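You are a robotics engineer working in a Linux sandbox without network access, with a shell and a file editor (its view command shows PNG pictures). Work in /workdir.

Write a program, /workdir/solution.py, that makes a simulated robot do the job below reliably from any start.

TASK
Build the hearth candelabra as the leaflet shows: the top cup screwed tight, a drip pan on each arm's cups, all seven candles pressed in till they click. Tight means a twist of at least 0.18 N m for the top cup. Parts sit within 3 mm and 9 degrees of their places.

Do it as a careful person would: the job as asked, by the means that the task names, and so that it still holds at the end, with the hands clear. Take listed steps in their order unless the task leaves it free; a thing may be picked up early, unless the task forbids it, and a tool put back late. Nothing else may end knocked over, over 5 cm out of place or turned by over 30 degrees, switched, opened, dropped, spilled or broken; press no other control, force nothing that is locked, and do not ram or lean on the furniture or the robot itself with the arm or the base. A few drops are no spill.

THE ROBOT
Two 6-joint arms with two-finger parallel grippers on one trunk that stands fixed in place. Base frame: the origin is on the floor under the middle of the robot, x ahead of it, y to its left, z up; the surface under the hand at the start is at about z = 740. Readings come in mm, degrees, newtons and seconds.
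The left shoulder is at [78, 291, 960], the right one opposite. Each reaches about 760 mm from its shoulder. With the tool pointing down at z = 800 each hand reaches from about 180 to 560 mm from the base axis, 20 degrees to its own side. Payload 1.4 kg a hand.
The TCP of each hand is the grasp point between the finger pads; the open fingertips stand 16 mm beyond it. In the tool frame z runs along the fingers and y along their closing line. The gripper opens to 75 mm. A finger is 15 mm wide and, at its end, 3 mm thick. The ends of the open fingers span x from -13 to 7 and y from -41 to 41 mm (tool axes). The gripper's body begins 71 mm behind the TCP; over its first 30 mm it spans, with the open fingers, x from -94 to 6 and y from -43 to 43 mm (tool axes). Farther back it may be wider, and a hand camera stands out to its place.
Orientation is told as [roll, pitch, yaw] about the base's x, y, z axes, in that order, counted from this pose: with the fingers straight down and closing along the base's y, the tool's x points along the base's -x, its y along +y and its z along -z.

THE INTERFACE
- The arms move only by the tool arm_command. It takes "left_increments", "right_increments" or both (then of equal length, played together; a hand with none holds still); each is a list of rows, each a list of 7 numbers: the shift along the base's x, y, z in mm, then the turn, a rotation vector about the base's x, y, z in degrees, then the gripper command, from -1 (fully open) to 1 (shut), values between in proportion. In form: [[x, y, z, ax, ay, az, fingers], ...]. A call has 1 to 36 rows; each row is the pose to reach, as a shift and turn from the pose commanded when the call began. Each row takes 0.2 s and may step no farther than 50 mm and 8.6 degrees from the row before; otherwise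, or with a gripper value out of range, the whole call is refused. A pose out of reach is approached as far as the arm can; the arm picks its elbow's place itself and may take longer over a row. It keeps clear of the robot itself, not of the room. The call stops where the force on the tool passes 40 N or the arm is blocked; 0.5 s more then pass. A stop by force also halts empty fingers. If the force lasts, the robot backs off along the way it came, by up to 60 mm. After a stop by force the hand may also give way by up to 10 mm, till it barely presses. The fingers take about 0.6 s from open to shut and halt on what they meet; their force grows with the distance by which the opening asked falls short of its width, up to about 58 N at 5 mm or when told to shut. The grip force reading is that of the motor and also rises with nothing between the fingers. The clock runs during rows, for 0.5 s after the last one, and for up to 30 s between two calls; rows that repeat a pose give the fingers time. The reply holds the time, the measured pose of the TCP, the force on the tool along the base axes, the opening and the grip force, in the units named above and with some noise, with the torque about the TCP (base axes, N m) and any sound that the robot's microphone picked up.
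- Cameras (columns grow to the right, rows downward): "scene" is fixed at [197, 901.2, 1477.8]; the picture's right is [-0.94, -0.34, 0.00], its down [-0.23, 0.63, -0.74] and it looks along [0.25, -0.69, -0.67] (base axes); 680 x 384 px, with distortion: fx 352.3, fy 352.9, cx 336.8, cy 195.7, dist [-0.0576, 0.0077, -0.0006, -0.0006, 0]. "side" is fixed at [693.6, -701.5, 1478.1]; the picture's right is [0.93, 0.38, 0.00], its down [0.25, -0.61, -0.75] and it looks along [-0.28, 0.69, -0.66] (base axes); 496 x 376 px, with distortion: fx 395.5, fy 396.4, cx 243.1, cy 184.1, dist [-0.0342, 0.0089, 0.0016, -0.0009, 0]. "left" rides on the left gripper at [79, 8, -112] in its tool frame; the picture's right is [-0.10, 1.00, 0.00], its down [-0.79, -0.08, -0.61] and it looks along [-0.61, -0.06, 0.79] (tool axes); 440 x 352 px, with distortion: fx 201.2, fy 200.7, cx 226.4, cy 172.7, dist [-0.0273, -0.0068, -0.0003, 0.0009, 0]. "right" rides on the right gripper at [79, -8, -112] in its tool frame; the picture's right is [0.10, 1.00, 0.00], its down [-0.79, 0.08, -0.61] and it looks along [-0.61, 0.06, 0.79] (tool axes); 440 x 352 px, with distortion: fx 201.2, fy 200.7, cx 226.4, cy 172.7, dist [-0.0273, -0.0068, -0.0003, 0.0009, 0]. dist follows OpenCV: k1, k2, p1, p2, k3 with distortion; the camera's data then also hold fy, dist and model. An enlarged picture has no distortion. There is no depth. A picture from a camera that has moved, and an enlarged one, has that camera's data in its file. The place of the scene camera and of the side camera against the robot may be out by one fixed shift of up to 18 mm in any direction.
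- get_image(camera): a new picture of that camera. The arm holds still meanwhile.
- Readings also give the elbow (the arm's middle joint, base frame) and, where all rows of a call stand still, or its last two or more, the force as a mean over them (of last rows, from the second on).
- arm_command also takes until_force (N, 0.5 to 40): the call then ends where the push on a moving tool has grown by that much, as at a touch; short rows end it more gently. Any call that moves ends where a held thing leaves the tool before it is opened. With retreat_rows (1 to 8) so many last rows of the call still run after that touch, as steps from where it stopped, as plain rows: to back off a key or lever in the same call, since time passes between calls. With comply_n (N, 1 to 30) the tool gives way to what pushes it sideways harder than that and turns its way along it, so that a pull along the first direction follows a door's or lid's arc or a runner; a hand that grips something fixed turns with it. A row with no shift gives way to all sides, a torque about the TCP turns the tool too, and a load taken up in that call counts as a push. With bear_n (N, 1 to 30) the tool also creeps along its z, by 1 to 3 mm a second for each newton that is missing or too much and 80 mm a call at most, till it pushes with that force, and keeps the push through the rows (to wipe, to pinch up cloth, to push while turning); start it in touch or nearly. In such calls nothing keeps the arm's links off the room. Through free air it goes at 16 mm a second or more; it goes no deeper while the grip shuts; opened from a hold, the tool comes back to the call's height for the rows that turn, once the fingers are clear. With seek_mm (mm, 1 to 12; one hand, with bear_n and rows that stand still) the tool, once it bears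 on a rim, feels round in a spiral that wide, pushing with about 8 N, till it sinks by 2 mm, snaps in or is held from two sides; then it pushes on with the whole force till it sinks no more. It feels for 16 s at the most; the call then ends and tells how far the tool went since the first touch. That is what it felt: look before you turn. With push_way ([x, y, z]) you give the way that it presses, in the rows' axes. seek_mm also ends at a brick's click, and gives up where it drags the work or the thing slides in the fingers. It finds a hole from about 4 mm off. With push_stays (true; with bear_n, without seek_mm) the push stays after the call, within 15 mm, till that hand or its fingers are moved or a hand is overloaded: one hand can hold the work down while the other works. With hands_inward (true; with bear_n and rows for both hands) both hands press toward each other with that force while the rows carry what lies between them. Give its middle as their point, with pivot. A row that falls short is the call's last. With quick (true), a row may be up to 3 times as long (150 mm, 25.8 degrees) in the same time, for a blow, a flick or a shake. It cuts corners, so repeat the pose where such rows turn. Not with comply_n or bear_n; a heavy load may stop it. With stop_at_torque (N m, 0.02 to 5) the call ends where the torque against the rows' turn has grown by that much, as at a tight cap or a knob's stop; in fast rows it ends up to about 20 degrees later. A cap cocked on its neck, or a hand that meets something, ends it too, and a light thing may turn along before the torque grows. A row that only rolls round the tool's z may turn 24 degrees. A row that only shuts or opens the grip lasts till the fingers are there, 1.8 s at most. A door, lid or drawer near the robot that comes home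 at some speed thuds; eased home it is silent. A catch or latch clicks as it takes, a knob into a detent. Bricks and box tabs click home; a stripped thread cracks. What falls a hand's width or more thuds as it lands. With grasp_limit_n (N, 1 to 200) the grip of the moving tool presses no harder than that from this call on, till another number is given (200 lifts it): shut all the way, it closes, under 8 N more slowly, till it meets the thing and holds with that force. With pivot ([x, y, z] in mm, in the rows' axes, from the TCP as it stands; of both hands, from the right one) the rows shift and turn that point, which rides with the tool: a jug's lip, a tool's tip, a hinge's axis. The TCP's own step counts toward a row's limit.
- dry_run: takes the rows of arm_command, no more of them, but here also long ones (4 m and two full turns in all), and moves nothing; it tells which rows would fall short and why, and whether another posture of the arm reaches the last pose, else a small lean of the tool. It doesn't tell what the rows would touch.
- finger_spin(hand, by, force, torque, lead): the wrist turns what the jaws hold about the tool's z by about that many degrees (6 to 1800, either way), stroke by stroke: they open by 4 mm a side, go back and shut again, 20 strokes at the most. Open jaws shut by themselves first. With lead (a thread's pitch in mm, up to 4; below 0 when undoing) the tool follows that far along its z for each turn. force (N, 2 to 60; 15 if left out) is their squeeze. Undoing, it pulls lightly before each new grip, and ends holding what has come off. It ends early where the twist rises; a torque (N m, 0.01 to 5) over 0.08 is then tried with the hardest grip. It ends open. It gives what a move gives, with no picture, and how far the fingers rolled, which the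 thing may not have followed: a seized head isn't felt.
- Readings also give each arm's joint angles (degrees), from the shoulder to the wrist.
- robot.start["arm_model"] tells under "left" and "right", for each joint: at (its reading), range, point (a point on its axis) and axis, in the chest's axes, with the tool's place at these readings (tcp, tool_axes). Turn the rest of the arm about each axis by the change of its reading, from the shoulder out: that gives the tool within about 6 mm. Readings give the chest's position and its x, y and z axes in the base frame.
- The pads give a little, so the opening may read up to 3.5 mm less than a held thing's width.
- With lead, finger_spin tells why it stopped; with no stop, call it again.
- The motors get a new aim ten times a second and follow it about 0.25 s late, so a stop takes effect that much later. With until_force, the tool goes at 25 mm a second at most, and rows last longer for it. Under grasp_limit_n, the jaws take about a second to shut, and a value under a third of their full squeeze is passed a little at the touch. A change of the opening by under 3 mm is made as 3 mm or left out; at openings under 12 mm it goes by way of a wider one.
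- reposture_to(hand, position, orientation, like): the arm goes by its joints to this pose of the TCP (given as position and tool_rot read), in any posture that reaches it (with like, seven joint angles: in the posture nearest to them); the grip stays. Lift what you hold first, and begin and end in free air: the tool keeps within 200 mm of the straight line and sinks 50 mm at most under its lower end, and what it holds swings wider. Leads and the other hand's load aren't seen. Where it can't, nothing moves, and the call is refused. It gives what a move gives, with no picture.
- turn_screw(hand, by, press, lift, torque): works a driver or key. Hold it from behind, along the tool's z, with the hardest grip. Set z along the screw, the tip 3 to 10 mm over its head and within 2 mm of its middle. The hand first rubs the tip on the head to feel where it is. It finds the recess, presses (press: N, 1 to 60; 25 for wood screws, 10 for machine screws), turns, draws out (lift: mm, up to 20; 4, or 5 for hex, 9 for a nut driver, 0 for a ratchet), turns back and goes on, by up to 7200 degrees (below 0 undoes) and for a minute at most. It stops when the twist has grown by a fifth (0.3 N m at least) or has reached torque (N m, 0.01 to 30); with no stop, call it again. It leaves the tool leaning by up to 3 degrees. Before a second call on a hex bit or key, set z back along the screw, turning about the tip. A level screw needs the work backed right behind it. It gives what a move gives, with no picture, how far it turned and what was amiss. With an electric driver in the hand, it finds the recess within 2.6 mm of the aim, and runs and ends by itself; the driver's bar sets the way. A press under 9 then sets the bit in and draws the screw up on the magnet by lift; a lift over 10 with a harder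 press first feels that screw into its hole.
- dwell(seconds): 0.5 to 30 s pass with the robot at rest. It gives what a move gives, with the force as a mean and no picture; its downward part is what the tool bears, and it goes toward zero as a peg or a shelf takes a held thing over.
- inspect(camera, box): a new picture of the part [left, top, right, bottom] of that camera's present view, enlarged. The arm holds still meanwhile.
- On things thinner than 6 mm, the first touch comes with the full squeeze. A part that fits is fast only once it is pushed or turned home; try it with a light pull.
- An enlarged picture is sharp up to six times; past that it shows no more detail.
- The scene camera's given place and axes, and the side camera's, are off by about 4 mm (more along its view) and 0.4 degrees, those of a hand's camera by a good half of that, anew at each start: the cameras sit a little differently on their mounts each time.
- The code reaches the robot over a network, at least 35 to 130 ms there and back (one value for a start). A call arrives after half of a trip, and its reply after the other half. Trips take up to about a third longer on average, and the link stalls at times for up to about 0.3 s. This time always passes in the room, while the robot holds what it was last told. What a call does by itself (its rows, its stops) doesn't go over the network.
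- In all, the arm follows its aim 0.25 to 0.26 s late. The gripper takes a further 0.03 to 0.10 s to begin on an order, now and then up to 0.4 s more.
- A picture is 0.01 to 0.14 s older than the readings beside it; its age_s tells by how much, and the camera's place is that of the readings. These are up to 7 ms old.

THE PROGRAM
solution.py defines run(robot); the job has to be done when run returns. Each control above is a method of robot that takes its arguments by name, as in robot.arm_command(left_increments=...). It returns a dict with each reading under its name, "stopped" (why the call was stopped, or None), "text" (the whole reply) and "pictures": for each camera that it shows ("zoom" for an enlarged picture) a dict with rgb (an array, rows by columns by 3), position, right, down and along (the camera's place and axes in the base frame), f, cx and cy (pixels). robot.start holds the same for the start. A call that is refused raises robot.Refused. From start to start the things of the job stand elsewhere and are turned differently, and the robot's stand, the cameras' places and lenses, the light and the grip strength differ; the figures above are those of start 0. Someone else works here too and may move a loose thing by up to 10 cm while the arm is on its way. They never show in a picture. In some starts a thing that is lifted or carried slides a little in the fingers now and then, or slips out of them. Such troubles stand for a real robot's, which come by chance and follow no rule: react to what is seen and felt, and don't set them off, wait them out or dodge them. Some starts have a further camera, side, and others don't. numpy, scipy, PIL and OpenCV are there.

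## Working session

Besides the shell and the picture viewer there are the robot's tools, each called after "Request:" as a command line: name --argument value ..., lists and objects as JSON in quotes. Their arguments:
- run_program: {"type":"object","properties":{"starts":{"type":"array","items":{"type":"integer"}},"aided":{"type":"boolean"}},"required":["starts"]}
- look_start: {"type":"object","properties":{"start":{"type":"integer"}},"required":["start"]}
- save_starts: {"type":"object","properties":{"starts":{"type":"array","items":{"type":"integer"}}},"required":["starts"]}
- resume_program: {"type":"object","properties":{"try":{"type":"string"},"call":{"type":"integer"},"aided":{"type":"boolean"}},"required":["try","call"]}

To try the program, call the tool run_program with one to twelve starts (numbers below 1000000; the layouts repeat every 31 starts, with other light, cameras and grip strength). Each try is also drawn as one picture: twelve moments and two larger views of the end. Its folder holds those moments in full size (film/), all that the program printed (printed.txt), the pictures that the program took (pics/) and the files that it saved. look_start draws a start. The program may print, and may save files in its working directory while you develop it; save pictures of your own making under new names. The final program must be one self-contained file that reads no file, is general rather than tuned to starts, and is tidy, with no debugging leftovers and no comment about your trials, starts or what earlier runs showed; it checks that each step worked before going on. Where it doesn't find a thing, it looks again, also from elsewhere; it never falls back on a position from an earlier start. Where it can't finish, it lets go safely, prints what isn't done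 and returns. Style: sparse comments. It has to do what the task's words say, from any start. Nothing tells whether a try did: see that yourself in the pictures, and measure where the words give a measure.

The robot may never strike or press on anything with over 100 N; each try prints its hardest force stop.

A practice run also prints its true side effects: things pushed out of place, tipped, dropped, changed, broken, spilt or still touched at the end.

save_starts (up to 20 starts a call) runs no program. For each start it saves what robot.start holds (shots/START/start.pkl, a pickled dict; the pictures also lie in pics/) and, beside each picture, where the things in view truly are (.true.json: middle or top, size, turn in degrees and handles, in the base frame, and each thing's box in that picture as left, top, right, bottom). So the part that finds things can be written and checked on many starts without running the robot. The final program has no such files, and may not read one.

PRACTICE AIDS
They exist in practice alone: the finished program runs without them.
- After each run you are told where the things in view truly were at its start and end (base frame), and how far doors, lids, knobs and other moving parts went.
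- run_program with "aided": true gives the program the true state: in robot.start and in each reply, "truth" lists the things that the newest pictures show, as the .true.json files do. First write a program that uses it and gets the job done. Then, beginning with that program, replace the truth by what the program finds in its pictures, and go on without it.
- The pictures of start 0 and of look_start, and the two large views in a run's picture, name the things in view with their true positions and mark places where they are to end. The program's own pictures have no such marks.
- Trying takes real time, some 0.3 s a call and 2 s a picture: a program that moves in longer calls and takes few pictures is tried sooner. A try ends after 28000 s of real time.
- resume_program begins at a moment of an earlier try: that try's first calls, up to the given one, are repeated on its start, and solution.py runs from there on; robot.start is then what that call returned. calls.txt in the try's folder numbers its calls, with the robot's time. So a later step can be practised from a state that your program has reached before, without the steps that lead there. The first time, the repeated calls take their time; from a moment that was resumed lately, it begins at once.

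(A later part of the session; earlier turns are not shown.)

```bash
cd /workdir && cat src/e_belief.py src/f_hand.py src/g_space.py
```

```text
# ---------------------------------------------------------------- where things and hands really are

class Offsets:
    """Six estimated joint angles."""

    def __init__(self):
        self.value = np.zeros(6)

    def correct(self, error):
        self.value = self.value + error


class Frame:
    """An estimated pose T on a parent (a frame or a hand); its errors are a shift and a turn in the parent's axes."""

    def __init__(self, T, parent=None):
        self.T, self.parent = T, parent

    @property
    def pose(self):
        return self.T if self.parent is None else self.parent.pose @ self.T

    def correct(self, error):
        self.T = pose(self.T[:3, 3] + error[:3], turn(error[3:]) @ self.T[:3, :3])

    def errors(self, point):
        """How the errors of each block shift and turn a point that rides on this frame."""
        R = np.eye(3) if self.parent is None else self.parent.pose[:3, :3]
        own = np.c_[np.r_[R, np.zeros((3, 3))], twists(self.pose[:3, 3], R.T, point)]
        return [(self, own)] + (self.parent.errors(point) if self.parent else [])


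class Thing(Frame):
    """A part; `seat` is where it was put in the candelabra, and `home` tells that it sits there as it should.

    `tries` lists the hands and tool turns with which it was taken up since it was last put down well."""

    def __init__(self, kind, T=np.eye(4)):
        super().__init__(T)
        self.kind, self.seat, self.home, self.tries = kind, None, False, []

    @property
    def middle(self):
        return apply(self.pose, self.kind.middle)

    @property
    def root(self):
        return self.parent.root if isinstance(self.parent, Thing) else self

    @property
    def upright(self):
        return self.pose[2, 2] > 0.95


def twists(origins, axes, point):
    """How a point shifts and turns for each degree about each of the axes."""
    return np.r_[np.radians(np.cross(axes, point - origins)).T, axes.T]


class Belief:
    """A Kalman filter over blocks of six numbers, each an Offsets or a Frame."""

    def __init__(self):
        self.blocks, self.covariance = [], np.zeros((0, 0))

    def span(self, block):
        if block not in self.blocks:
            self.blocks.append(block)
            self.covariance = np.pad(self.covariance, (0, 6))
        first = 6 * self.blocks.index(block)
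        return slice(first, first + 6)

    def doubt(self, block, sigma, keep=0.0):
        """Keeps only a share of what is known about a block, and adds fresh doubt."""
        span, keep = self.span(block), np.broadcast_to(keep, 6)
        self.covariance[span] *= keep[:, None]
        self.covariance[:, span] *= keep
        self.covariance[span, span] += np.diag(np.broadcast_to(sigma, 6) ** 2.0)

    def matrix(self, terms):
        spans = [self.span(block) for block, _ in terms]
        H = np.zeros((6, len(self.covariance)))
        for span, (_, J) in zip(spans, terms):
            H[:, span] += J
        return H

    def spread(self, terms):
        H = self.matrix(terms)
        return H @ self.covariance @ H.T

    def update(self, terms, innovation, information, gate=np.inf):
        """Takes a measurement in, unless it is more surprising than `gate` allows."""
        H = self.matrix(terms)
        across = self.covariance @ H.T
        weight = np.linalg.solve(information @ H @ across + np.eye(6), information)
        if innovation @ weight @ innovation > gate:
            return False
        self.covariance -= across @ weight @ across.T
        self.covariance = (self.covariance + self.covariance.T) / 2
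        for block, error in zip(self.blocks, (across @ weight @ innovation).reshape(-1, 6)):
            block.correct(error)
        return True
# ---------------------------------------------------------------- one arm with its gripper and camera

FRICTION = vec(0.42, 1.6, 1.45, 1.6, 1.25, 0.72)
SAG = vec(0, 0.25, 0.15, 0.1, 0, 0)
STIFFNESS = vec(1300, 1300, 1300, 175, 175, 175)
SHAKE = FRICTION * [1, 1, -1, 1, 1, 1]
BIAS_LIMIT = vec(0.25, 0.7, 0.7, 1.0, 1.0, 0.5)
PLAY = vec(0.15, 0.15, 0.15, 0.25, 0.25, 0.25)


class Trouble(Exception):
    """A step did not go as it should."""


def reading(reply, side):
    R = Rotation.from_euler("xyz", reply[side + "_tool_rot"], degrees=True).as_matrix()
    return pose(reply[side + "_position"], R @ TOOL_DOWN)


def swings(first, last, count):
    return np.repeat(np.linspace(first, last, count) * (-1.0) ** np.arange(count), 2)


class Hand:
    """Poses are in the table's frame; `q` holds the joint angles as the motors read them."""

    def __init__(self, robot, belief, side):
        self.robot, self.belief, self.side = robot, belief, side
        self.offsets, self.play = Offsets(), Offsets()
        self.base, self.camera = Frame(pose(shoulder(side))), Frame(camera_mount(side), self)
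        belief.doubt(self.offsets, vec(0.3, 1, 1, 3, 2, 3))
        belief.doubt(self.play, PLAY)
        belief.doubt(self.base, vec(8, 8, 8, 0.6, 0.6, 0.5))
        belief.doubt(self.camera, vec(2.5, 2.5, 2.5, 0.2, 0.2, 0.2))
        self.command = reading(robot.start, side)
        self.q = joints_for(side, self.command)
        self.width, self.opening = robot.start[side + "_gripper_width"], 75.0
        self.held, self.held_width = None, 0.0
        self.bias, self.reply, self.heard = np.zeros(6), robot.start, ""
        self.lens, self.table_tint = robot.start["pictures"][side], None

    # -- geometry

    @property
    def stand(self):
        return self.base.T @ pose(-shoulder(self.side))

    def links(self, q):
        origins, axes, T = links(self.side, q + self.offsets.value + self.play.value)
        stand = self.stand
        return apply(stand, origins), axes @ stand[:3, :3].T, stand @ T

    def joints(self, T):
        return joints_for(self.side, inv(self.stand) @ T) - self.offsets.value - self.play.value

    @property
    def pose(self):
        return self.links(self.q)[2]

    def spheres(self, q, width, load=None):
        """Spheres (x, y, z, radius) round the gripper, wrist and forearm, and round points held in the tool frame."""
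        origins, axes, T = self.links(q)
        own = gripper_spheres(self.side, round(width))
        if load is not None:
            own = np.r_[own, np.c_[load, np.zeros(len(load))]]
        arm = np.r_[[(0, 0, 0, 0, 1, 0)] * 2, [(0, 0, 0, 1 - k, k, 0) for k in (0, 0.5, 1)],
                    [(0, 0, 1 - k, k, 0, 0) for k in np.arange(6) / 6]] @ origins
        arm[..., :2, :] += axes[..., 4:5, :] * [[25], [55]]
        centres = np.concatenate([apply(T, own[:, :3]), arm], -2)
        radii = np.r_[own[:, 3], [38] * 2, [42] * 3, [45] * 6]
        return np.concatenate([centres, np.broadcast_to(radii[:, None], centres.shape[:-1] + (1,))], -1)

    def errors(self, point):
        joints = twists(*self.links(self.q)[:2], point)
        return [(self.offsets, joints), (self.play, joints)] + self.base.errors(point)

    # -- calls

    def call(self, control, **arguments):
        reply = getattr(self.robot, control)(**arguments)
        self.heard += str(reply.get("heard") or "")
        return reply

    def take(self, reply):
        self.reply, self.width = reply, reply[self.side + "_gripper_width"]
        q = joints_for(self.side, reading(reply, self.side))
        keep = np.exp(-np.abs(q - self.q) / 8 - np.minimum(np.abs(q - self.q), 0.3))
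        self.play.value = self.play.value * keep
        self.belief.doubt(self.play, PLAY * np.sqrt(1 - keep ** 2), keep)
        self.q = q
        fell_short = "out of reach" in reply["text"]
        if reply["stopped"] or fell_short:
            self.command = reading(reply, self.side)
        if self.dropped:
            raise Trouble(f"the {self.held.kind.name} slipped out of the fingers")
        if fell_short:
            raise Trouble(f"the {self.side} arm is at the end of its reach")

    @property
    def dropped(self):
        return self.held is not None and self.width < self.held_width / 2

    def droop(self, q, weight):
        """How far the joints give to a downward load at the tool."""
        origins, axes, T = links(self.side, q)
        return -weight * np.cross(axes, T[:3, 3] - origins)[:, 2] / STIFFNESS

    def send(self, aims, push=0.0, **options):
        """Plays joint aims as rows, allowing for the load and a downward push; False where they stop at a torque."""
        weight = (self.held.kind.weight if self.held else 0.0) - push
        aims = np.clip([q - SAG - self.bias - self.droop(q, weight) for q in aims], *JOINT_RANGE.T)
        poses = list(links(self.side, aims)[2])
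        while poses:
            rows, start, last = [], self.command, self.command
            while poses and len(rows) < 36 and (not rows or np.linalg.norm(rows[-1][3:6]) < 150):
                step = twist_to(last, np.zeros(3), poses[0])
                excess = max(np.linalg.norm(step[:3]) / 100, np.linalg.norm(step[3:]) / 20)
                last = displaced(last, np.zeros(3), step / excess) if excess > 1 else poses.pop(0)
                rows.append([*map(float, twist_to(start, np.zeros(3), last)), 1 - self.opening / 37.5])
            reply = self.call("arm_command", **{self.side + "_increments": rows}, quick=True, **options)
            self.command = last
            self.take(reply)
            if reply["stopped"] and "stop_at_torque" in options:
                return False
            if reply["stopped"]:
                raise Trouble(f"the {self.side} arm was stopped: {reply['stopped']}")
        return True

    def resync(self):
        """Restates the commanded pose, which a row that fell short changes without notice; in free air only."""
        angles = Rotation.from_matrix(self.command[:3, :3] @ TOOL_DOWN).as_euler("xyz", degrees=True)
        with contextlib.suppress(self.robot.Refused):
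            self.take(self.call("reposture_to", hand=self.side, position=self.command[:3, 3].tolist(),
                                orientation=angles.tolist(), like=self.reply[self.side + "_joint angles"]))

    def follow(self, path, rest=2, **options):
        """Runs along joint positions, leading each joint by its friction."""
        path = np.array([self.q, *path])
        lead = 0.82 * FRICTION * np.clip(np.diff(path, axis=0) / 0.02, -1, 1)
        aims = list(path[1:] + lead)
        return self.send(aims + [aims[-1]] * rest + [path[-1]], **options)

    def line(self, T, step=8.0):
        """Joint positions along the straight way to a pose, as far as the arm reaches."""
        start = self.pose
        shift, spin = T[:3, 3] - start[:3, 3], rotvec_of(T[:3, :3] @ start[:3, :3].T)
        count = int(max(np.linalg.norm(shift), 3 * np.linalg.norm(spin)) / step) + 1
        path = (self.joints(pose(start[:3, 3] + k * shift, turn(k * spin) @ start[:3, :3]))
                for k in np.arange(1, count + 1) / count)
        return list(itertools.takewhile(lambda q: joint_margin(q) > -0.5, path)) or [self.q]

    def slide(self, T, step=8.0, **options):
        return self.follow(self.line(T, step), **options)

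    def settle(self, T, tolerance=1.0, tries=3):
        """Shakes the joints loose round a pose, ever less, so that friction leaves them close to it."""
        for _ in range(tries):
            q = self.joints(T)
            self.send([q + k * SHAKE for k in swings(1.4, 0.6, 8)] + [q])
            self.bias = np.clip(self.bias + 0.5 * (self.q - q), -BIAS_LIMIT, BIAS_LIMIT)
            if apart(self.pose, T) < tolerance:
                break

    def reach(self, T, tolerance, step=8.0):
        self.slide(T, step)
        if apart(self.pose, T) > 16:
            raise Trouble("something is in the hand's way")
        if apart(self.pose, T) > tolerance:
            self.settle(T, tolerance, 2)

    def fingers(self, opening, **options):
        self.opening = float(np.clip(opening, 0, 75))
        rows = [[0, 0, 0, 0, 0, 0, 1 - self.opening / 37.5]] * 3
        self.take(self.call("arm_command", **{self.side + "_increments": rows}, **options))

    # -- pictures

    def view(self):
        return self.placed(self.call("get_image", camera=self.side)["pictures"][self.side])

    def zoom(self, points, margin):
        """An enlarged picture round some points, or None where they are out of view."""
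        p = apply(inv(self.camera.pose), points)
        size = vec(*np.shape(self.lens["rgb"])[1::-1])
        uv = vec(self.lens["cx"], self.lens["cy"]) + self.lens["f"] * p[:, :2] / np.maximum(p[:, 2:], 1)
        inside = (p[:, 2] > 20) & ((uv > 0) & (uv < size)).all(1)
        if inside.mean() < 0.3:
            return None
        p, uv = p[inside], uv[inside]
        middle, room = (uv.min(0) + uv.max(0)) / 2, np.ptp(uv, axis=0) + 2 * margin * self.lens["f"] / p[:, 2].mean()
        room = size * np.clip((room / size).max(), 1 / 6, 0.995)
        corner = np.clip(middle - room / 2, 0, size - room - 0.5)
        reply = self.call("inspect", camera=self.side, box=[float(v) for v in (*corner, *(corner + room))])
        return self.placed(reply["pictures"]["zoom"])

    def placed(self, data):
        pic = Picture(data)
        pic.T = self.camera.pose
        return pic
# ---------------------------------------------------------------- clearance and routes

FAR = 40.0
LEVER = vec(7, 7, 6, 4, 3.5, 2.2)
STAND = [(pose((42, 0, 822)), vec(133, 455, 38), 0.0), (pose((0, 0, 1200)), vec(0, 0, 350), 55.0)]
STAND += [(pose(shoulder(side) - 30 * UP), vec(0, 0, 80), 62.0) for side in SIDE]


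class Space:
    """Obstacles as boxes with rounded upright edges: (pose, half sizes, radius)."""

    def __init__(self, things, extra=()):
        self.boxes = STAND + list(extra)
        for thing in things:
            for solid in thing.kind.solids:
                low, high = solid.bounds()
                radius = solid.radius if isinstance(solid, Turned) else 0.0
                self.boxes.append((thing.pose @ pose((low + high) / 2), (high - low) / 2 - [radius, radius, 0], radius))
        self.middles = np.array([T[:3, 3] for T, _, _ in self.boxes])
        self.extents = np.array([np.abs(T[:3, :3]) @ (half + [r, r, 0]) for T, half, r in self.boxes]) + FAR

    def clearance(self, spheres):
        """The least gap for each set of spheres (x, y, z, radius); fingertips may come nearer to the table."""
        flat = spheres.reshape(-1, 4)
        x, y, z, r = flat.T.copy()
        gap = np.minimum((z - r - TABLE) * np.where(r < 0.5, 4, 1), FAR)
        low, high = vec(*((c - r).min() for c in (x, y, z))), vec(*((c + r).max() for c in (x, y, z)))
        for i in np.flatnonzero(((self.middles + self.extents > low) & (self.middles - self.extents < high)).all(1)):
            (T, half, radius), middle, extent = self.boxes[i], self.middles[i], self.extents[i]
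            k = np.flatnonzero(np.abs(x - middle[0]) - r < extent[0])
            k = k[(np.abs(y[k] - middle[1]) - r[k] < extent[1]) & (np.abs(z[k] - middle[2]) - r[k] < extent[2])]
            dx, dy, above = (np.abs((flat[k, :3] - middle) @ T[:3, :3]) - half).T
            side = np.hypot(np.maximum(dx, 0), np.maximum(dy, 0)) + np.minimum(np.maximum(dx, dy), 0) - radius
            distance = np.hypot(np.maximum(side, 0), np.maximum(above, 0)) + np.minimum(np.maximum(side, above), 0)
            gap[k] = np.minimum(gap[k], distance - r[k])
        return gap.reshape(spheres.shape[:-1]).min(-1)


def between(a, b, step):
    """Joint positions after a up to b, about `step` mm apart at the tool."""
    count = int(np.linalg.norm((b - a) * LEVER) / step) + 1
    return list(a + (b - a) * np.arange(1, count + 1)[:, None] / count)


def waypoints(hand, goal, count, rng):
    ends, poses = [hand.pose, hand.links(goal)[2]], []
    for T in ends:
        poses += [shifted(T, UP * rise) @ pose((0, 0, -back))
                  for rise, back in ((25, 0), (60, 0), (120, 0), (200, 0), (0, 50), (30, 110))]
    for _ in range(count):
        k = rng.choice([0, 1, rng.random()])
        p = ends[0][:3, 3] * (1 - k) + ends[1][:3, 3] * k + rng.normal(0, 70, 3)
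        p[2] = rng.uniform(TABLE + 90, TABLE + 360)
        R = ends[round(k)][:3, :3]
        if rng.random() < 0.6:
            R = tool_pose(p, bearing(p - shoulder(hand.side)) + rng.normal(0, 35), rng.uniform(0, 70))[:3, :3]
        poses.append(pose(p, R))
    lifted = [q - vec(0, up, 0, 0, 0, 0) for q in (hand.q, goal) for up in (5, 12, 24)]
    return [q for q in [*lifted, *hand.joints(np.array(poses))] if joint_margin(q) > 3]


def route(hand, goal, space, margin):
    """Joint positions that lead to the goal and keep the margin, except close to both ends; None if there are none."""
    load = apply(hand.held.T, hand.held.kind.skin) if hand.held else None
    width = max(hand.width, hand.opening)
    ends = hand.spheres(np.array([hand.q, goal]), width, load)
    at_ends = space.clearance(ends) - 1.5

    def free(qs):
        spheres = hand.spheres(np.array(qs), width, load)
        away = np.linalg.norm(spheres[:, None, :4, :3] - ends[:, :4, :3], axis=3).max(2)
        return space.clearance(spheres) > np.minimum(margin, (at_ends + 0.2 * np.maximum(away - 25, 0)).min(1))

    rng = np.random.default_rng(0)
    for count in (30, 150):
        extra = waypoints(hand, goal, count, rng)
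        nodes = np.array([hand.q, goal] + [q for q, ok in zip(extra, free(extra + [goal])) if ok])
        cost, checked = np.linalg.norm((nodes[:, None] - nodes) * LEVER, axis=2) + 30, set()
        for _ in range(10 * count):
            before = dijkstra(cost, indices=1, return_predecessors=True)[1]
            if before[0] < 0:
                break
            chain = [0]
            while chain[-1] != 1:
                chain.append(before[chain[-1]])
            for a, b in zip(chain, chain[1:]):
                if (a, b) not in checked and not free(between(nodes[a], nodes[b], 14)).all():
                    cost[a, b] = cost[b, a] = 0
                    break
                checked.add((a, b))
            else:
                return nodes[chain]
    return None
```

```bash
cd /workdir && cat src/h_bench.py src/j_handle.py
```

```text
# ---------------------------------------------------------------- what is on the table, and how to get at it

# Doubts about a pose: three shifts and three turns, in the axes of what it rests on.
ON_TABLE = vec(10, 10, 0.15, 0.1, 0.1, 5)
IN_HAND = vec(2, 0.5, 2, 1.5, 3, 1.5)
SEATED = vec(0.5, 0.5, 0.5, 1.2, 1.2, 2)
SHIFTED = vec(12, 12, 0, 0, 0, 10)
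MOVED = vec(40, 40, 0, 0, 0, 15)
SLID = vec(7, 0.5, 7, 4, 10, 4)
PERCHED = vec(1, 1, 15, 3, 3, 4)
FINGER_ROOM = 16.0

Plan = collections.namedtuple("Plan", "merit hand grasp spin take")


class Target:
    """Poses, on a holder or on the table, where a thing may be let go; it comes down to them from the height `hover`."""

    def __init__(self, holder, places, hover, costs=0.0):
        self.holder, self.hover = holder, hover
        self.costs = np.broadcast_to(costs, places.shape[:-2]).ravel()
        self.places = places.reshape(-1, 4, 4)

    @property
    def frame(self):
        return self.holder.pose if self.holder else np.eye(4)


def at_height(T, z):
    return raised(T, z - T[2, 3])


def hover_over(thing, T):
    """How far above a grasp the fingertips are clear of the thing."""
    return np.maximum(apply(thing.pose, thing.kind.skin)[:, 2].max() - T[..., 2, 3] + 24, 40)


def resting(kind, T):
    """The pose in which a part comes to rest on the table when it is let go at T."""
    axis = T[:3, 2]
    level = UP * np.sign(axis[2]) if abs(axis[2]) > 0.7 else unit(axis * [1, 1, 0])
    T = displaced(T, kind.middle, np.r_[0, 0, 0, rotvec_of(align(axis, level))])
    return raised(T, TABLE - apply(T, kind.skin)[:, 2].min())


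def against(frame, other, point):
    """How the errors of each block move a point of one frame against another frame."""
    return frame.errors(point) + [(block, -J) for block, J in other.errors(point)]


class Bench:
    """Both hands and what is known of the things on the table."""

    def __init__(self, robot):
        self.belief = Belief()
        self.hands = [Hand(robot, self.belief, side) for side in SIDE]
        self.things, self.walls, self.table_edges = [], [], None

    def add(self, kind, T, parent=None, sigma=ON_TABLE):
        self.things.append(Thing(kind))
        self.attach(self.things[-1], T, parent, sigma)
        return self.things[-1]

    def attach(self, thing, T, parent=None, sigma=ON_TABLE):
        thing.T, thing.parent = T if parent is None else inv(parent.pose) @ T, parent
        self.belief.doubt(thing, sigma)

    def forget(self, thing):
        self.things = [t for t in self.things if t is not thing and t.root is not thing]

    def of(self, kind):
        return [t for t in self.things if t.kind is kind]

    def missing(self):
        return {kind for kind, count in INVENTORY.items() if len(self.of(kind)) < count}

    def other(self, hand):
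        return self.hands[hand is self.hands[0]]

    def space(self, without=(), other=None, ghosts=()):
        extra = list(self.walls)
        if other:
            balls = other.spheres(other.q, other.width)
            balls = np.r_[balls[balls[:, 3] > 20], [[*apply(other.pose, (-35, 0, -35)), 68]]]
            extra += [(pose(b[:3]), vec(0, 0, b[3]), b[3]) for b in balls]
        return Space([t for t in self.things if t.parent not in self.hands and t not in without] + list(ghosts), extra)

    def on_table(self, points, margin):
        return (np.asarray(points)[..., :2] @ self.table_edges[:, :2].T + self.table_edges[:, 2]).max() < -margin

    # -- seeing

    def blockers(self, hand, pic, thing=None):
        near = [t for t in self.things if t is not thing and pic.sees(apply(t.pose, t.kind.skin), -20).any()]
        return [(gripper_solids(round(hand.width)), hand.pose)] + [(t.kind.solids, t.pose) for t in near]

    def believe(self, pic, terms, T, pivot, fit):
        ray = apply(T, pivot) - pic.eye
        floor = np.diag(vec(0.1, 0.1, 0.1, 0.25, 0.25, 0.25) ** 2)
        floor[:3, :3] += np.outer(ray, ray) * max(0.003, 0.9 / fit.count) ** 2
        information = np.linalg.solve(np.eye(6) + fit.information @ floor, fit.information)
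        return self.belief.update(terms, twist_to(T, pivot, fit.T), information, gate=45)

    def sight(self, hand, thing, skin, loose):
        """Fits a thing to a close picture of a piece of its skin; gives the support and a call that takes the fit in."""
        T, pivot = thing.pose, (skin.min(0) + skin.max(0)) / 2
        terms = against(thing, hand.camera, apply(T, pivot))
        spread = self.belief.spread(terms) + sum(J * loose.get(block, 0) ** 2 @ J.T for block, J in terms)
        pic = hand.zoom(apply(T, skin), 3 + 2 * deviation(spread))
        if pic is None:
            return 0.0, None
        fit = locate(pic, thing.kind.solids, T, pivot, spread, self.blockers(hand, pic, thing), thing.kind.round)
        return fit.support, functools.partial(self.believe, pic, terms, T, pivot, fit)

    def measure(self, hand, thing, loose=None, around=None, least=0.45):
        """Looks closely at a thing, or at the piece of it round a point of its own; False if it isn't there.

        After a poor fit it looks again, with the doubts of `loose` about blocks that may have moved."""
        skin = thing.kind.skin
        if around is not None:
            skin = skin[np.linalg.norm(skin - around, axis=1) < 45]
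        support, accept = self.sight(hand, thing, skin, {})
        if support > 0.62:
            if accept():
                return True
            support = 0.0
        if accept and loose:
            better, accept_better = self.sight(hand, thing, skin, loose)
            if better > max(support, least) + 0.06:
                for block, sigma in loose.items():
                    self.belief.doubt(block, sigma, 1.0)
                return accept_better()
        return support > least and accept()

    def calibrate(self, hand):
        """Finds the camera's place on the gripper from the outline of the open fingers."""
        T, pivot = hand.pose, vec(0, 0, 0)
        terms = against(hand, hand.camera, T[:3, 3])
        pic = hand.zoom(apply(T, [(6, -42, 16), (6, 42, 16), (6, -50, -25), (6, 50, -25)]), 4)
        fit = locate(pic, gripper_solids(75), T, pivot, self.belief.spread(terms))
        return fit.support > 0.5 and self.believe(pic, terms, T, pivot, fit)

    # -- moving

    def is_free(self, hand, T, margin):
        q = hand.joints(T)
        return joint_margin(q) > 1 and self.space(other=self.other(hand)).clearance(hand.spheres(q, 75)) > margin

    def travel(self, hand, T, margin=25.0):
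        goal = hand.joints(T)
        if joint_margin(goal) < 0:
            raise Trouble("a pose is out of reach")
        for room in (margin, margin / 2):
            nodes = route(hand, goal, self.space(other=self.other(hand)), room)
            if nodes is not None:
                break
        else:
            raise Trouble("there is no free way")
        path = []
        for a, b in zip(nodes, nodes[1:]):
            steps = between(a, b, 30)
            path += [(a + steps[0]) / 2] + steps[:-1] + [b + (a - b) / len(steps) * k for k in (0.5, 0.15, 0)]
        hand.bias *= 0.5
        hand.follow(path)
        hand.resync()

    def park(self, hand):
        T = tool_pose((250, 520 * SIDE[hand.side], TABLE + 250), 35 * SIDE[hand.side], 15)
        if apart(hand.pose, T) > 40:
            self.travel(hand, T)

    # -- planning

    def merits(self, hand, poses, rises, width, space):
        """How good each tool pose is to come down to from so far above; zero at best."""
        q = hand.joints(raised(poses[:, None], np.reshape(rises, (-1, 1)) * [0, 0.5, 1]))
        margin, merits = joint_margin(q).min(1), np.full(len(poses), -np.inf)
        k = np.flatnonzero(margin > 3)
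        if len(k):
            gap = space.clearance(hand.spheres(q[k], width + FINGER_ROOM)).min(1)
            merit = np.minimum(margin[k] / 12, 1) + 2 * np.sqrt(np.clip(gap / 10, 0, 1)) - 3
            merits[k] = np.where(gap > 2.5, merit - np.abs(q[k, 0, 4:]) @ [0.003, 0.001], -np.inf)
        return merits

    def takes(self, hand, thing, grasp, space):
        """The tool's poses for a grasp at each spin of the part, kept clear of the table, and their merits."""
        poses = thing.pose @ thing.kind.spins @ grasp.pose
        tips = apply(poses, gripper_spheres(hand.side, round(grasp.width + FINGER_ROOM))[:12, :3])[..., 2].min(1)
        lacks = np.maximum(TABLE + 2.5 - tips, 0)
        merits = self.merits(hand, raised(poses, lacks), hover_over(thing, poses), grasp.width, space)
        for tried, R in thing.tries:
            merits -= (tried is hand) * ((poses[:, :3, :3] * R).sum((1, 2)) > 2.9)
        return raised(poses, lacks), np.where(lacks < 5, merits, -np.inf)

    def puts(self, hand, target, grip, width, space):
        rises = target.hover - target.places[:, 2, 3]
        return self.merits(hand, target.frame @ target.places @ grip, rises, width, space) - target.costs

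    def plan(self, thing, target=None, ghosts=(), without=(), slack=0.3):
        """The best way to take a thing, so that it can be let down at the target if there is one; or None."""
        best = Plan(-np.inf, None, None, None, None)
        here, there = self.space(without, ghosts=ghosts), self.space([thing, *without], ghosts=ghosts)
        for grasp, hand in itertools.product(thing.kind.grasps, self.hands):
            if best.hand and best.merit > -grasp.cost - slack:
                break
            poses, merits = self.takes(hand, thing, grasp, here)
            k = merits.argmax()
            merit = merits[k] - grasp.cost
            if target and merit > best.merit:
                merit += self.puts(hand, target, inv(thing.pose @ thing.kind.spins[k]) @ poses[k], grasp.width, there).max()
            if merit > best.merit:
                best = Plan(merit, hand, grasp, thing.kind.spins[k], poses[k])
        return best if best.hand else None
# ---------------------------------------------------------------- taking and putting down

def grip(bench, thing, plan):
    """Shuts the fingers on a thing, after a close look at it."""
    hand, width, name = plan.hand, plan.grasp.width, thing.kind.name
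    thing.tries.append((hand, plan.take[:3, :3]))
    bench.park(bench.other(hand))
    hold, rise = inv(thing.pose @ plan.spin) @ plan.take, hover_over(thing, plan.take)
    hand.opening = width + FINGER_ROOM
    bench.travel(hand, raised(plan.take, rise))
    bench.belief.doubt(thing.root, ON_TABLE * [0.2, 0.2, 0, 0, 0, 0.3], 1.0)
    if not bench.measure(hand, thing, {thing.root: SHIFTED}):
        if thing.seat is None and not any(t.seat for t in bench.things if t.root is thing):
            bench.forget(thing)
        raise Trouble(f"the {name} isn't where it was")
    T = thing.pose @ plan.spin @ hold
    if apart(T, plan.take) > 12 or np.linalg.norm(twist_to(T, np.zeros(3), plan.take)[3:]) > 8:
        raise Trouble(f"the {name} has moved")
    hand.reach(raised(T, rise - 8), 3)
    hand.reach(T, 2, 4)
    hand.fingers(0, grasp_limit_n=200)
    if not width - 5 < hand.width < width + 3:
        hand.fingers(width + FINGER_ROOM)
        raise Trouble(f"the {name} isn't in the fingers")
    bench.attach(thing, thing.pose @ plan.spin, hand, IN_HAND)
    thing.T[1, 3] -= apply(thing.T, thing.kind.middle)[1]
    hand.held, hand.held_width, hand.heard = thing, width, ""


def pick(bench, thing, plan):
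    grip(bench, thing, plan)
    thing.seat = None
    plan.hand.slide(raised(plan.hand.pose, 40), 5)
    bench.measure(plan.hand, thing, {thing: SLID})


def carry(bench, hand, target):
    """Takes the held thing to hover over the place that suits the hand best, and gives that place."""
    thing = hand.held
    merits = bench.puts(hand, target, inv(thing.T), hand.held_width, bench.space())
    if merits.max() == -np.inf:
        raise Trouble(f"the {thing.kind.name} can't be put down as it is held")
    place = target.places[merits.argmax()]
    bench.travel(hand, target.frame @ at_height(place, target.hover) @ inv(thing.T))
    return place


def look_at_held(bench, hand):
    bench.belief.doubt(hand.held, IN_HAND / 3, 1.0)
    return bench.measure(hand, hand.held, {hand.held: SLID})


def let_go(bench, hand, T, parent=None, sigma=ON_TABLE):
    thing, hand.held = hand.held, None
    bench.attach(thing, T, parent, sigma)
    hand.send([hand.q] * 3)
    hand.fingers(hand.held_width + FINGER_ROOM)


def set_down(bench, hand, target):
    thing = hand.held
    place = carry(bench, hand, target)
    look_at_held(bench, hand)
    hand.reach(raised(place, 12) @ inv(thing.T), 2.5)
    hand.reach(raised(place, -1.5) @ inv(thing.T), 3, 3)
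    let_go(bench, hand, resting(thing.kind, thing.pose))
    hand.slide(raised(hand.pose, hover_over(thing, hand.pose)))
    if not bench.measure(hand, thing, {thing: SHIFTED}):
        bench.forget(thing)
        raise Trouble(f"the {thing.kind.name} isn't where it was put")


def move(bench, thing, target):
    plan = bench.plan(thing, target)
    if plan is None:
        raise Trouble(f"the {thing.kind.name} can't be moved")
    say("MOVE", thing.kind.name, thing.middle, "to", target.places[0, :3, 3], plan.hand.side, plan.merit, plan.grasp.cost)
    pick(bench, thing, plan)
    set_down(bench, plan.hand, target)
    thing.tries.clear()
```

```bash
cd /workdir && cat src/l_build.py
```

```text
# ---------------------------------------------------------------- putting parts together

THREAD_START, PITCH, CUP_GRIP, STROKE = 169.5, 1.25, 37.0, 113.0
TIGHT_READING = 0.48


def target_of(bench, seat):
    """A ring may drop the last bit down the rod; the top cup is set on the start of its thread."""
    holder = bench.of(seat.holder)[0]
    if seat.kind is CUP:
        return Target(holder, pose((0, 0, THREAD_START)) @ CUP.spins, ROD_TOP + 14)
    drops = vec(0, *(drop for drop in (15, 30, 45) if seat.holder is FOOT and seat.z + drop < 140))
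    return Target(holder, raised(place_of(seat), drops)[:, None] @ seat.kind.spins, seat.mouth + 14, drops[:, None] / 15)


def look_at_seat(bench, hand, seat):
    holder = bench.of(seat.holder)[0]
    return bench.measure(hand, holder, {holder.root: SHIFTED}, None if seat.holder is FOOT else vec(seat.x, 0, seat.mouth))


def aim(bench, hand, seat, hover):
    """Brings the held thing to a pose over its holder, by looking at both; False if the holder isn't seen."""
    thing, holder = hand.held, bench.of(seat.holder)[0]
    bench.belief.doubt(holder, vec(0.3, 0.3, 0.15, 0.15, 0.15, 0.8), 1.0)
    for attempt in range(7):
        look_at_held(bench, hand)
        if not look_at_seat(bench, hand, seat):
            return False
        error = twist_to(holder.pose @ hover, np.zeros(3), thing.pose)
        say("  aim", error, np.sqrt(bench.belief.spread(against(thing, holder, thing.pose[:3, 3])).diagonal()))
        if np.linalg.norm(error[:2]) < seat.tolerance * (1 + attempt / 8) and np.linalg.norm(error[3:]) < 1.5 and attempt:
            break
        if np.linalg.norm(error[:2]) > 10:
            hand.slide(holder.pose @ raised(hover, 8) @ inv(thing.T))
        hand.settle(holder.pose @ hover @ inv(thing.T), seat.tolerance, 1 + (attempt > 1))
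    return True


def find_foot(bench, hand):
    """Looks widely for the foot; a bare one that has been moved is to be placed anew."""
    foot = bench.of(FOOT)[0]
    before, bare = foot.pose, not any(t.seat for t in bench.things)
    hand.slide(raised(hand.pose, 50))
    if not bench.measure(hand, foot, {foot: MOVED}) and not look_round(bench, foot, {foot: MOVED}):
        if bare:
            bench.forget(foot)
        raise Trouble("the foot isn't where it was")
    if bare and apart(foot.pose, before) > 15:
        foot.home = False
        raise Trouble("the foot has moved")


def descend(bench, hand, seat, place):
    """Slides the held thing down to its place, in stages; False if it meets something on the way."""
    thing, holder = hand.held, bench.of(seat.holder)[0]

    def height():
        return (inv(holder.pose) @ thing.pose)[2, 3]

    bottom = place[2, 3] - (5 if seat.kind is CUP else 2)
    for z in sorted({max(seat.mouth - depth, bottom) for depth in (10, 31, np.inf)}, reverse=True):
        T = holder.pose @ at_height(place, z) @ inv(thing.T)
        hand.slide(T, 1.5 if z > seat.mouth - 15 else 3.5)
        if height() > max(z + 5, place[2, 3] + 3):
            hand.settle(T, 2, 1)
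        say("  stage", z, height())
        if height() > z + 7:
            return False
    if seat.kind is CUP:
        bench.belief.doubt(hand.play, 2 * PLAY, 1.0)
        look_at_seat(bench, hand, seat)
        say("  cup", height())
    return height() < place[2, 3] + (2.3 if seat.kind is CUP else 5)


def insert(bench, hand, seat):
    target = target_of(bench, seat)
    for _ in range(3):
        place = carry(bench, hand, target)
        if not aim(bench, hand, seat, at_height(place, seat.mouth + 6)):
            find_foot(bench, hand)
        elif descend(bench, hand, seat, place):
            return place
        else:
            hand.slide(target.frame @ at_height(place, target.hover) @ inv(hand.held.T), 4)
    raise Trouble(f"the {seat.name} doesn't go on")


def press(hand, T):
    """Pushes the held candle down at a tool pose, harder and harder, till it clicks."""
    q = hand.joints(T)
    for force in range(6, 29, 2):
        if "snap" in hand.heard:
            break
        hand.send([q + k * SHAKE for k in swings(0.6, 0.4, 2)] + [q] * 2, push=force)
        say("  push", force, hand.reply[hand.side + "_contact_force"], twist_to(T, np.zeros(3), hand.pose))
    hand.send([q] * 2)


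def roll_to(hand, foot, z, angle, step, **options):
    """Rolls the upright tool round the rod to an angle, counted from the arm's plane; False where the torque stops it."""
    out = bearing(foot.pose[:3, 3] - shoulder(hand.side))
    now = wrap(bearing(-hand.pose[:3, 0]) - out)
    angles = np.linspace(now, angle, int(abs(angle - now) / step) + 2)[1:]
    return hand.follow(hand.joints(tool_pose(apply(foot.pose, (0, 0, z)), out + angles, 0)), **options)


def stroke(hand, foot, z, start, **options):
    """Grips the cup lightly at one angle and turns it to the opposite one; False where the torque stops that."""
    roll_to(hand, foot, z, start, 14)
    hand.fingers(0, grasp_limit_n=20)
    free = hand.width > 20 and roll_to(hand, foot, z - np.sign(start), -start, 12, **options)
    say("  stroke", free, z, hand.width, hand.reply[hand.side + "_wrist_torque"], hand.reply[hand.side + "_contact_force"])
    hand.fingers(54)
    return free


def tighten(hand, foot, z):
    """Turns the cup on by small steps with the hardest grip; False if it still turns freely."""
    roll_to(hand, foot, z, 40, 14)
    hand.resync()
    hand.reach(pose(apply(foot.pose, (0, 0, z)), hand.pose[:3, :3]), 1.5)
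    hand.fingers(0, grasp_limit_n=200)
    T, twist = hand.pose, 0.0
    for angle in np.arange(3, 46, 1.5):
        hand.send([hand.joints(pose(T[:3, 3], about("z", -angle) @ T[:3, :3]))] * 2)
        twist = hand.reply[hand.side + "_wrist_torque"][2]
        say("  twist", angle, twist, twist_to(T, np.zeros(3), hand.pose)[5])
        if twist > TIGHT_READING:
            break
    hand.send([hand.q] * 2)
    hand.fingers(54)
    return twist > TIGHT_READING


def screw_on(bench, cup):
    """Runs the cup down its thread, stroke by stroke with a light grip, and tightens it."""
    foot = cup.parent
    hand = bench.hands[spans(foot.middle).argmin()]

    def grip_height():
        bench.belief.doubt(cup, SEATED * [0.3, 0.3, 4, 0.3, 0.3, 0], 1.0)
        if not (look_at_seat(bench, hand, cup.seat) and bench.measure(hand, cup, {cup: PERCHED})):
            hand.slide(raised(hand.pose, 20))
            confirm(bench, hand, cup)
        say("  cup height", cup.T[:3, 3], cup.T[2, 2])
        return cup.T[2, 3] + CUP_GRIP

    bench.park(bench.other(hand))
    hand.opening = 54.0
    over = tool_pose(apply(cup.pose, (0, 0, CUP_GRIP)), bearing(foot.middle - shoulder(hand.side)) + 105, 0)
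    bench.travel(hand, raised(over, 30))
    z = grip_height()
    hand.reach(pose(apply(foot.pose, (0, 0, z)), over[:3, :3]), 1.5)
    z = grip_height()
    for _ in range(20):
        free = stroke(hand, foot, z, STROKE, stop_at_torque=0.12)
        z = max(z - PITCH * 2 * STROKE / 360, cup.seat.z + CUP_GRIP) if free else grip_height()
        if not free and z > cup.seat.z + CUP_GRIP + 3:
            stroke(hand, foot, z, -STROKE)
        elif not free and tighten(hand, foot, z):
            bench.attach(cup, foot.pose @ place_of(cup.seat), foot, SEATED * [1, 1, 6, 1, 1, 1])
            hand.slide(raised(hand.pose, 30))
            cup.home = confirm(bench, hand, cup)
            break
    if not cup.home:
        raise Trouble("the top cup doesn't get tight")


def confirm(bench, hand, thing):
    """Looks whether a part that was let go sits in its place."""
    seat = thing.seat
    if not bench.measure(hand, thing, {thing: PERCHED}) and not look_round(bench, thing, {thing: PERCHED}):
        bench.forget(thing)
        raise Trouble(f"the {seat.name} isn't on the candelabra")
    off = thing.T[:3, 3] - place_of(seat)[:3, 3]
    say("  seated", seat.name, off, thing.T[2, 2])
    return np.linalg.norm(off) < 3 and thing.T[2, 2] > math.cos(math.radians(7))


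def release(bench, hand, seat, place):
    """Lets the held part go at its seat and lifts the hand off it. A candle has to have clicked; the cup is still loose."""
    thing, holder = hand.held, bench.of(seat.holder)[0]
    thing.seat, thing.home = seat, seat.kind is CANDLE and "snap" in hand.heard
    let_go(bench, hand, holder.pose @ at_height(place, THREAD_START if seat.kind is CUP else seat.z), holder, SEATED)
    hand.slide(raised(hand.pose, max(seat.mouth + 14 - place[2, 3], hover_over(thing, hand.pose))))
    if thing.home:
        bench.measure(hand, thing)
    elif confirm(bench, hand, thing) and seat.kind not in (CUP, CANDLE):
        thing.home = True
    elif seat.kind is not CUP:
        raise Trouble(f"the {seat.name} isn't home")


def choose(bench, seat):
    """The part that is best brought to a seat and the plan for it; where none can be, something is shifted first."""
    target, ghosts = target_of(bench, seat), ghosts_at(bench.of(FOOT)[0].pose)

    def is_handy(thing):
        plan = bench.plan(thing, target)
        return plan is not None and plan.merit > (-1.5 - len(thing.tries) if seat.kind is CUP else -np.inf)

    for _ in range(8):
        parts = [t for t in bench.of(seat.kind) if t.seat is None]
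        plans = [(bench.plan(t, target), t) for t in parts]
        best = max(((plan, t) for plan, t in plans if plan), key=lambda item: item[0].merit, default=None)
        if best and is_handy(best[1]):
            return best
        stops = ((t, next_stop(bench, t, functools.partial(is_handy, t), ghosts)) for t in parts)
        thing, stop = next(((t, stop) for t, stop in stops if stop), (None, None))
        if stop:
            move(bench, thing, stop)
        elif best:
            return best
        elif not any(clear_way(bench, t, ghosts) for t in parts):
            break
    raise Trouble(f"no {seat.kind.name} can be brought to its place")


def nearest_place(target, thing):
    return min(target.places, key=lambda T: np.linalg.norm(twist_to(target.frame @ T, np.zeros(3), thing.pose)))


def fit_part(bench, seat):
    """Brings a part to its seat, or takes hold of the one that is there but isn't home, and puts it home."""
    target = target_of(bench, seat)
    thing = next((t for t in bench.things if t.seat is seat), None)
    if thing is None:
        plan, thing = choose(bench, seat)
        say("FIT", seat.name, thing.middle, plan.hand.side, plan.merit, plan.grasp.cost)
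        pick(bench, thing, plan)
        place = insert(bench, plan.hand, seat)
    elif seat.kind is CUP:
        return screw_on(bench, thing)
    else:
        plan = bench.plan(thing, target)
        say("REFIT", seat.name, thing.T[:3, 3])
        if plan is None:
            raise Trouble(f"the {seat.name} isn't home and can't be reached")
        grip(bench, thing, plan)
        place = nearest_place(target, thing)
        plan.hand.settle(target.frame @ place @ inv(thing.T), 2, 1)
    if seat.kind is CANDLE:
        press(plan.hand, target.frame @ place @ inv(thing.T))
    release(bench, plan.hand, seat, place)


# ---------------------------------------------------------------- the job

def undone(bench):
    return [seat for seat in SEATS if not any(t.seat is seat and t.home for t in bench.things)]


def put_aside(bench, hand):
    thing = hand.held
    thing.seat = None
    look_at_held(bench, hand)
    ghosts = [g for foot in bench.of(FOOT) if foot.home for g in ghosts_at(foot.pose)]
    for tilt in thing.kind.tilts:
        for _, stop in stops_for(bench, thing, ghosts, tilt):
            if bench.puts(hand, stop, inv(thing.T), hand.held_width, bench.space()).max() > -np.inf:
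                return set_down(bench, hand, stop)
    raise Trouble(f"there is no place for the {thing.kind.name}")


def free_hand(bench, hand):
    """Gets a hand empty and away from the things; a part that is in its seat, or may have fallen into it, is left there."""
    thing, seat = hand.held, [*undone(bench), SEATS[-1]][0]
    if thing and thing.kind is seat.kind and bench.of(FOOT):
        target = target_of(bench, seat)
        place, local = nearest_place(target, thing), inv(target.frame) @ thing.pose
        if np.linalg.norm((local - place)[:2, 3]) < 8 and (hand.dropped or local[2, 3] < seat.mouth - 3):
            return release(bench, hand, seat, at_height(place, local[2, 3]))
    if hand.dropped:
        bench.forget(thing)
        hand.held = None
    if bench.space().clearance(hand.spheres(hand.q, hand.width)) < 15 or hand.held:
        if not hand.held:
            hand.fingers(max(hand.opening, hand.held_width + FINGER_ROOM))
        hand.slide(raised(hand.pose, 40))
    if hand.held:
        put_aside(bench, hand)


def next_step(bench):
    if bench.missing():
        hands = sorted(bench.hands, key=lambda hand: -hand.reply["t"])
        if bench.table_edges is not None:
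            if bench.is_free(hands[0], hands[0].pose, 10):
                hands[0].fingers(75)
            scan(bench, hands[0])
        survey(bench, hands)
    if FOOT in bench.missing() or RACK in bench.missing():
        raise Trouble("the foot or the rack isn't found")
    if not bench.of(FOOT)[0].home:
        place_foot(bench)
    else:
        fit_part(bench, undone(bench)[0])


def run(robot):
    bench = Bench(robot)
    for hand in bench.hands:
        bench.calibrate(hand)
    work(bench)


def work(bench):
    failures, trouble, robot = 0, None, bench.hands[0].robot
    while undone(bench) and failures < 8:
        try:
            for hand in bench.hands if failures else ():
                free_hand(bench, hand)
            if undone(bench):
                next_step(bench)
            failures = 0
            snap(bench)
        except (Trouble, robot.Refused) as error:
            failures, trouble = failures + 1, error
            say("TROUBLE", error)
    for tidy, hand in itertools.product([free_hand, Bench.park] if failures else [Bench.park], bench.hands):
        with contextlib.suppress(Trouble, robot.Refused):
            tidy(bench, hand)
    if undone(bench):
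        print(f"Stopped: {trouble}. Not done: {', '.join(seat.name for seat in undone(bench))}.")
    else:
        print("The candelabra is built.")
```

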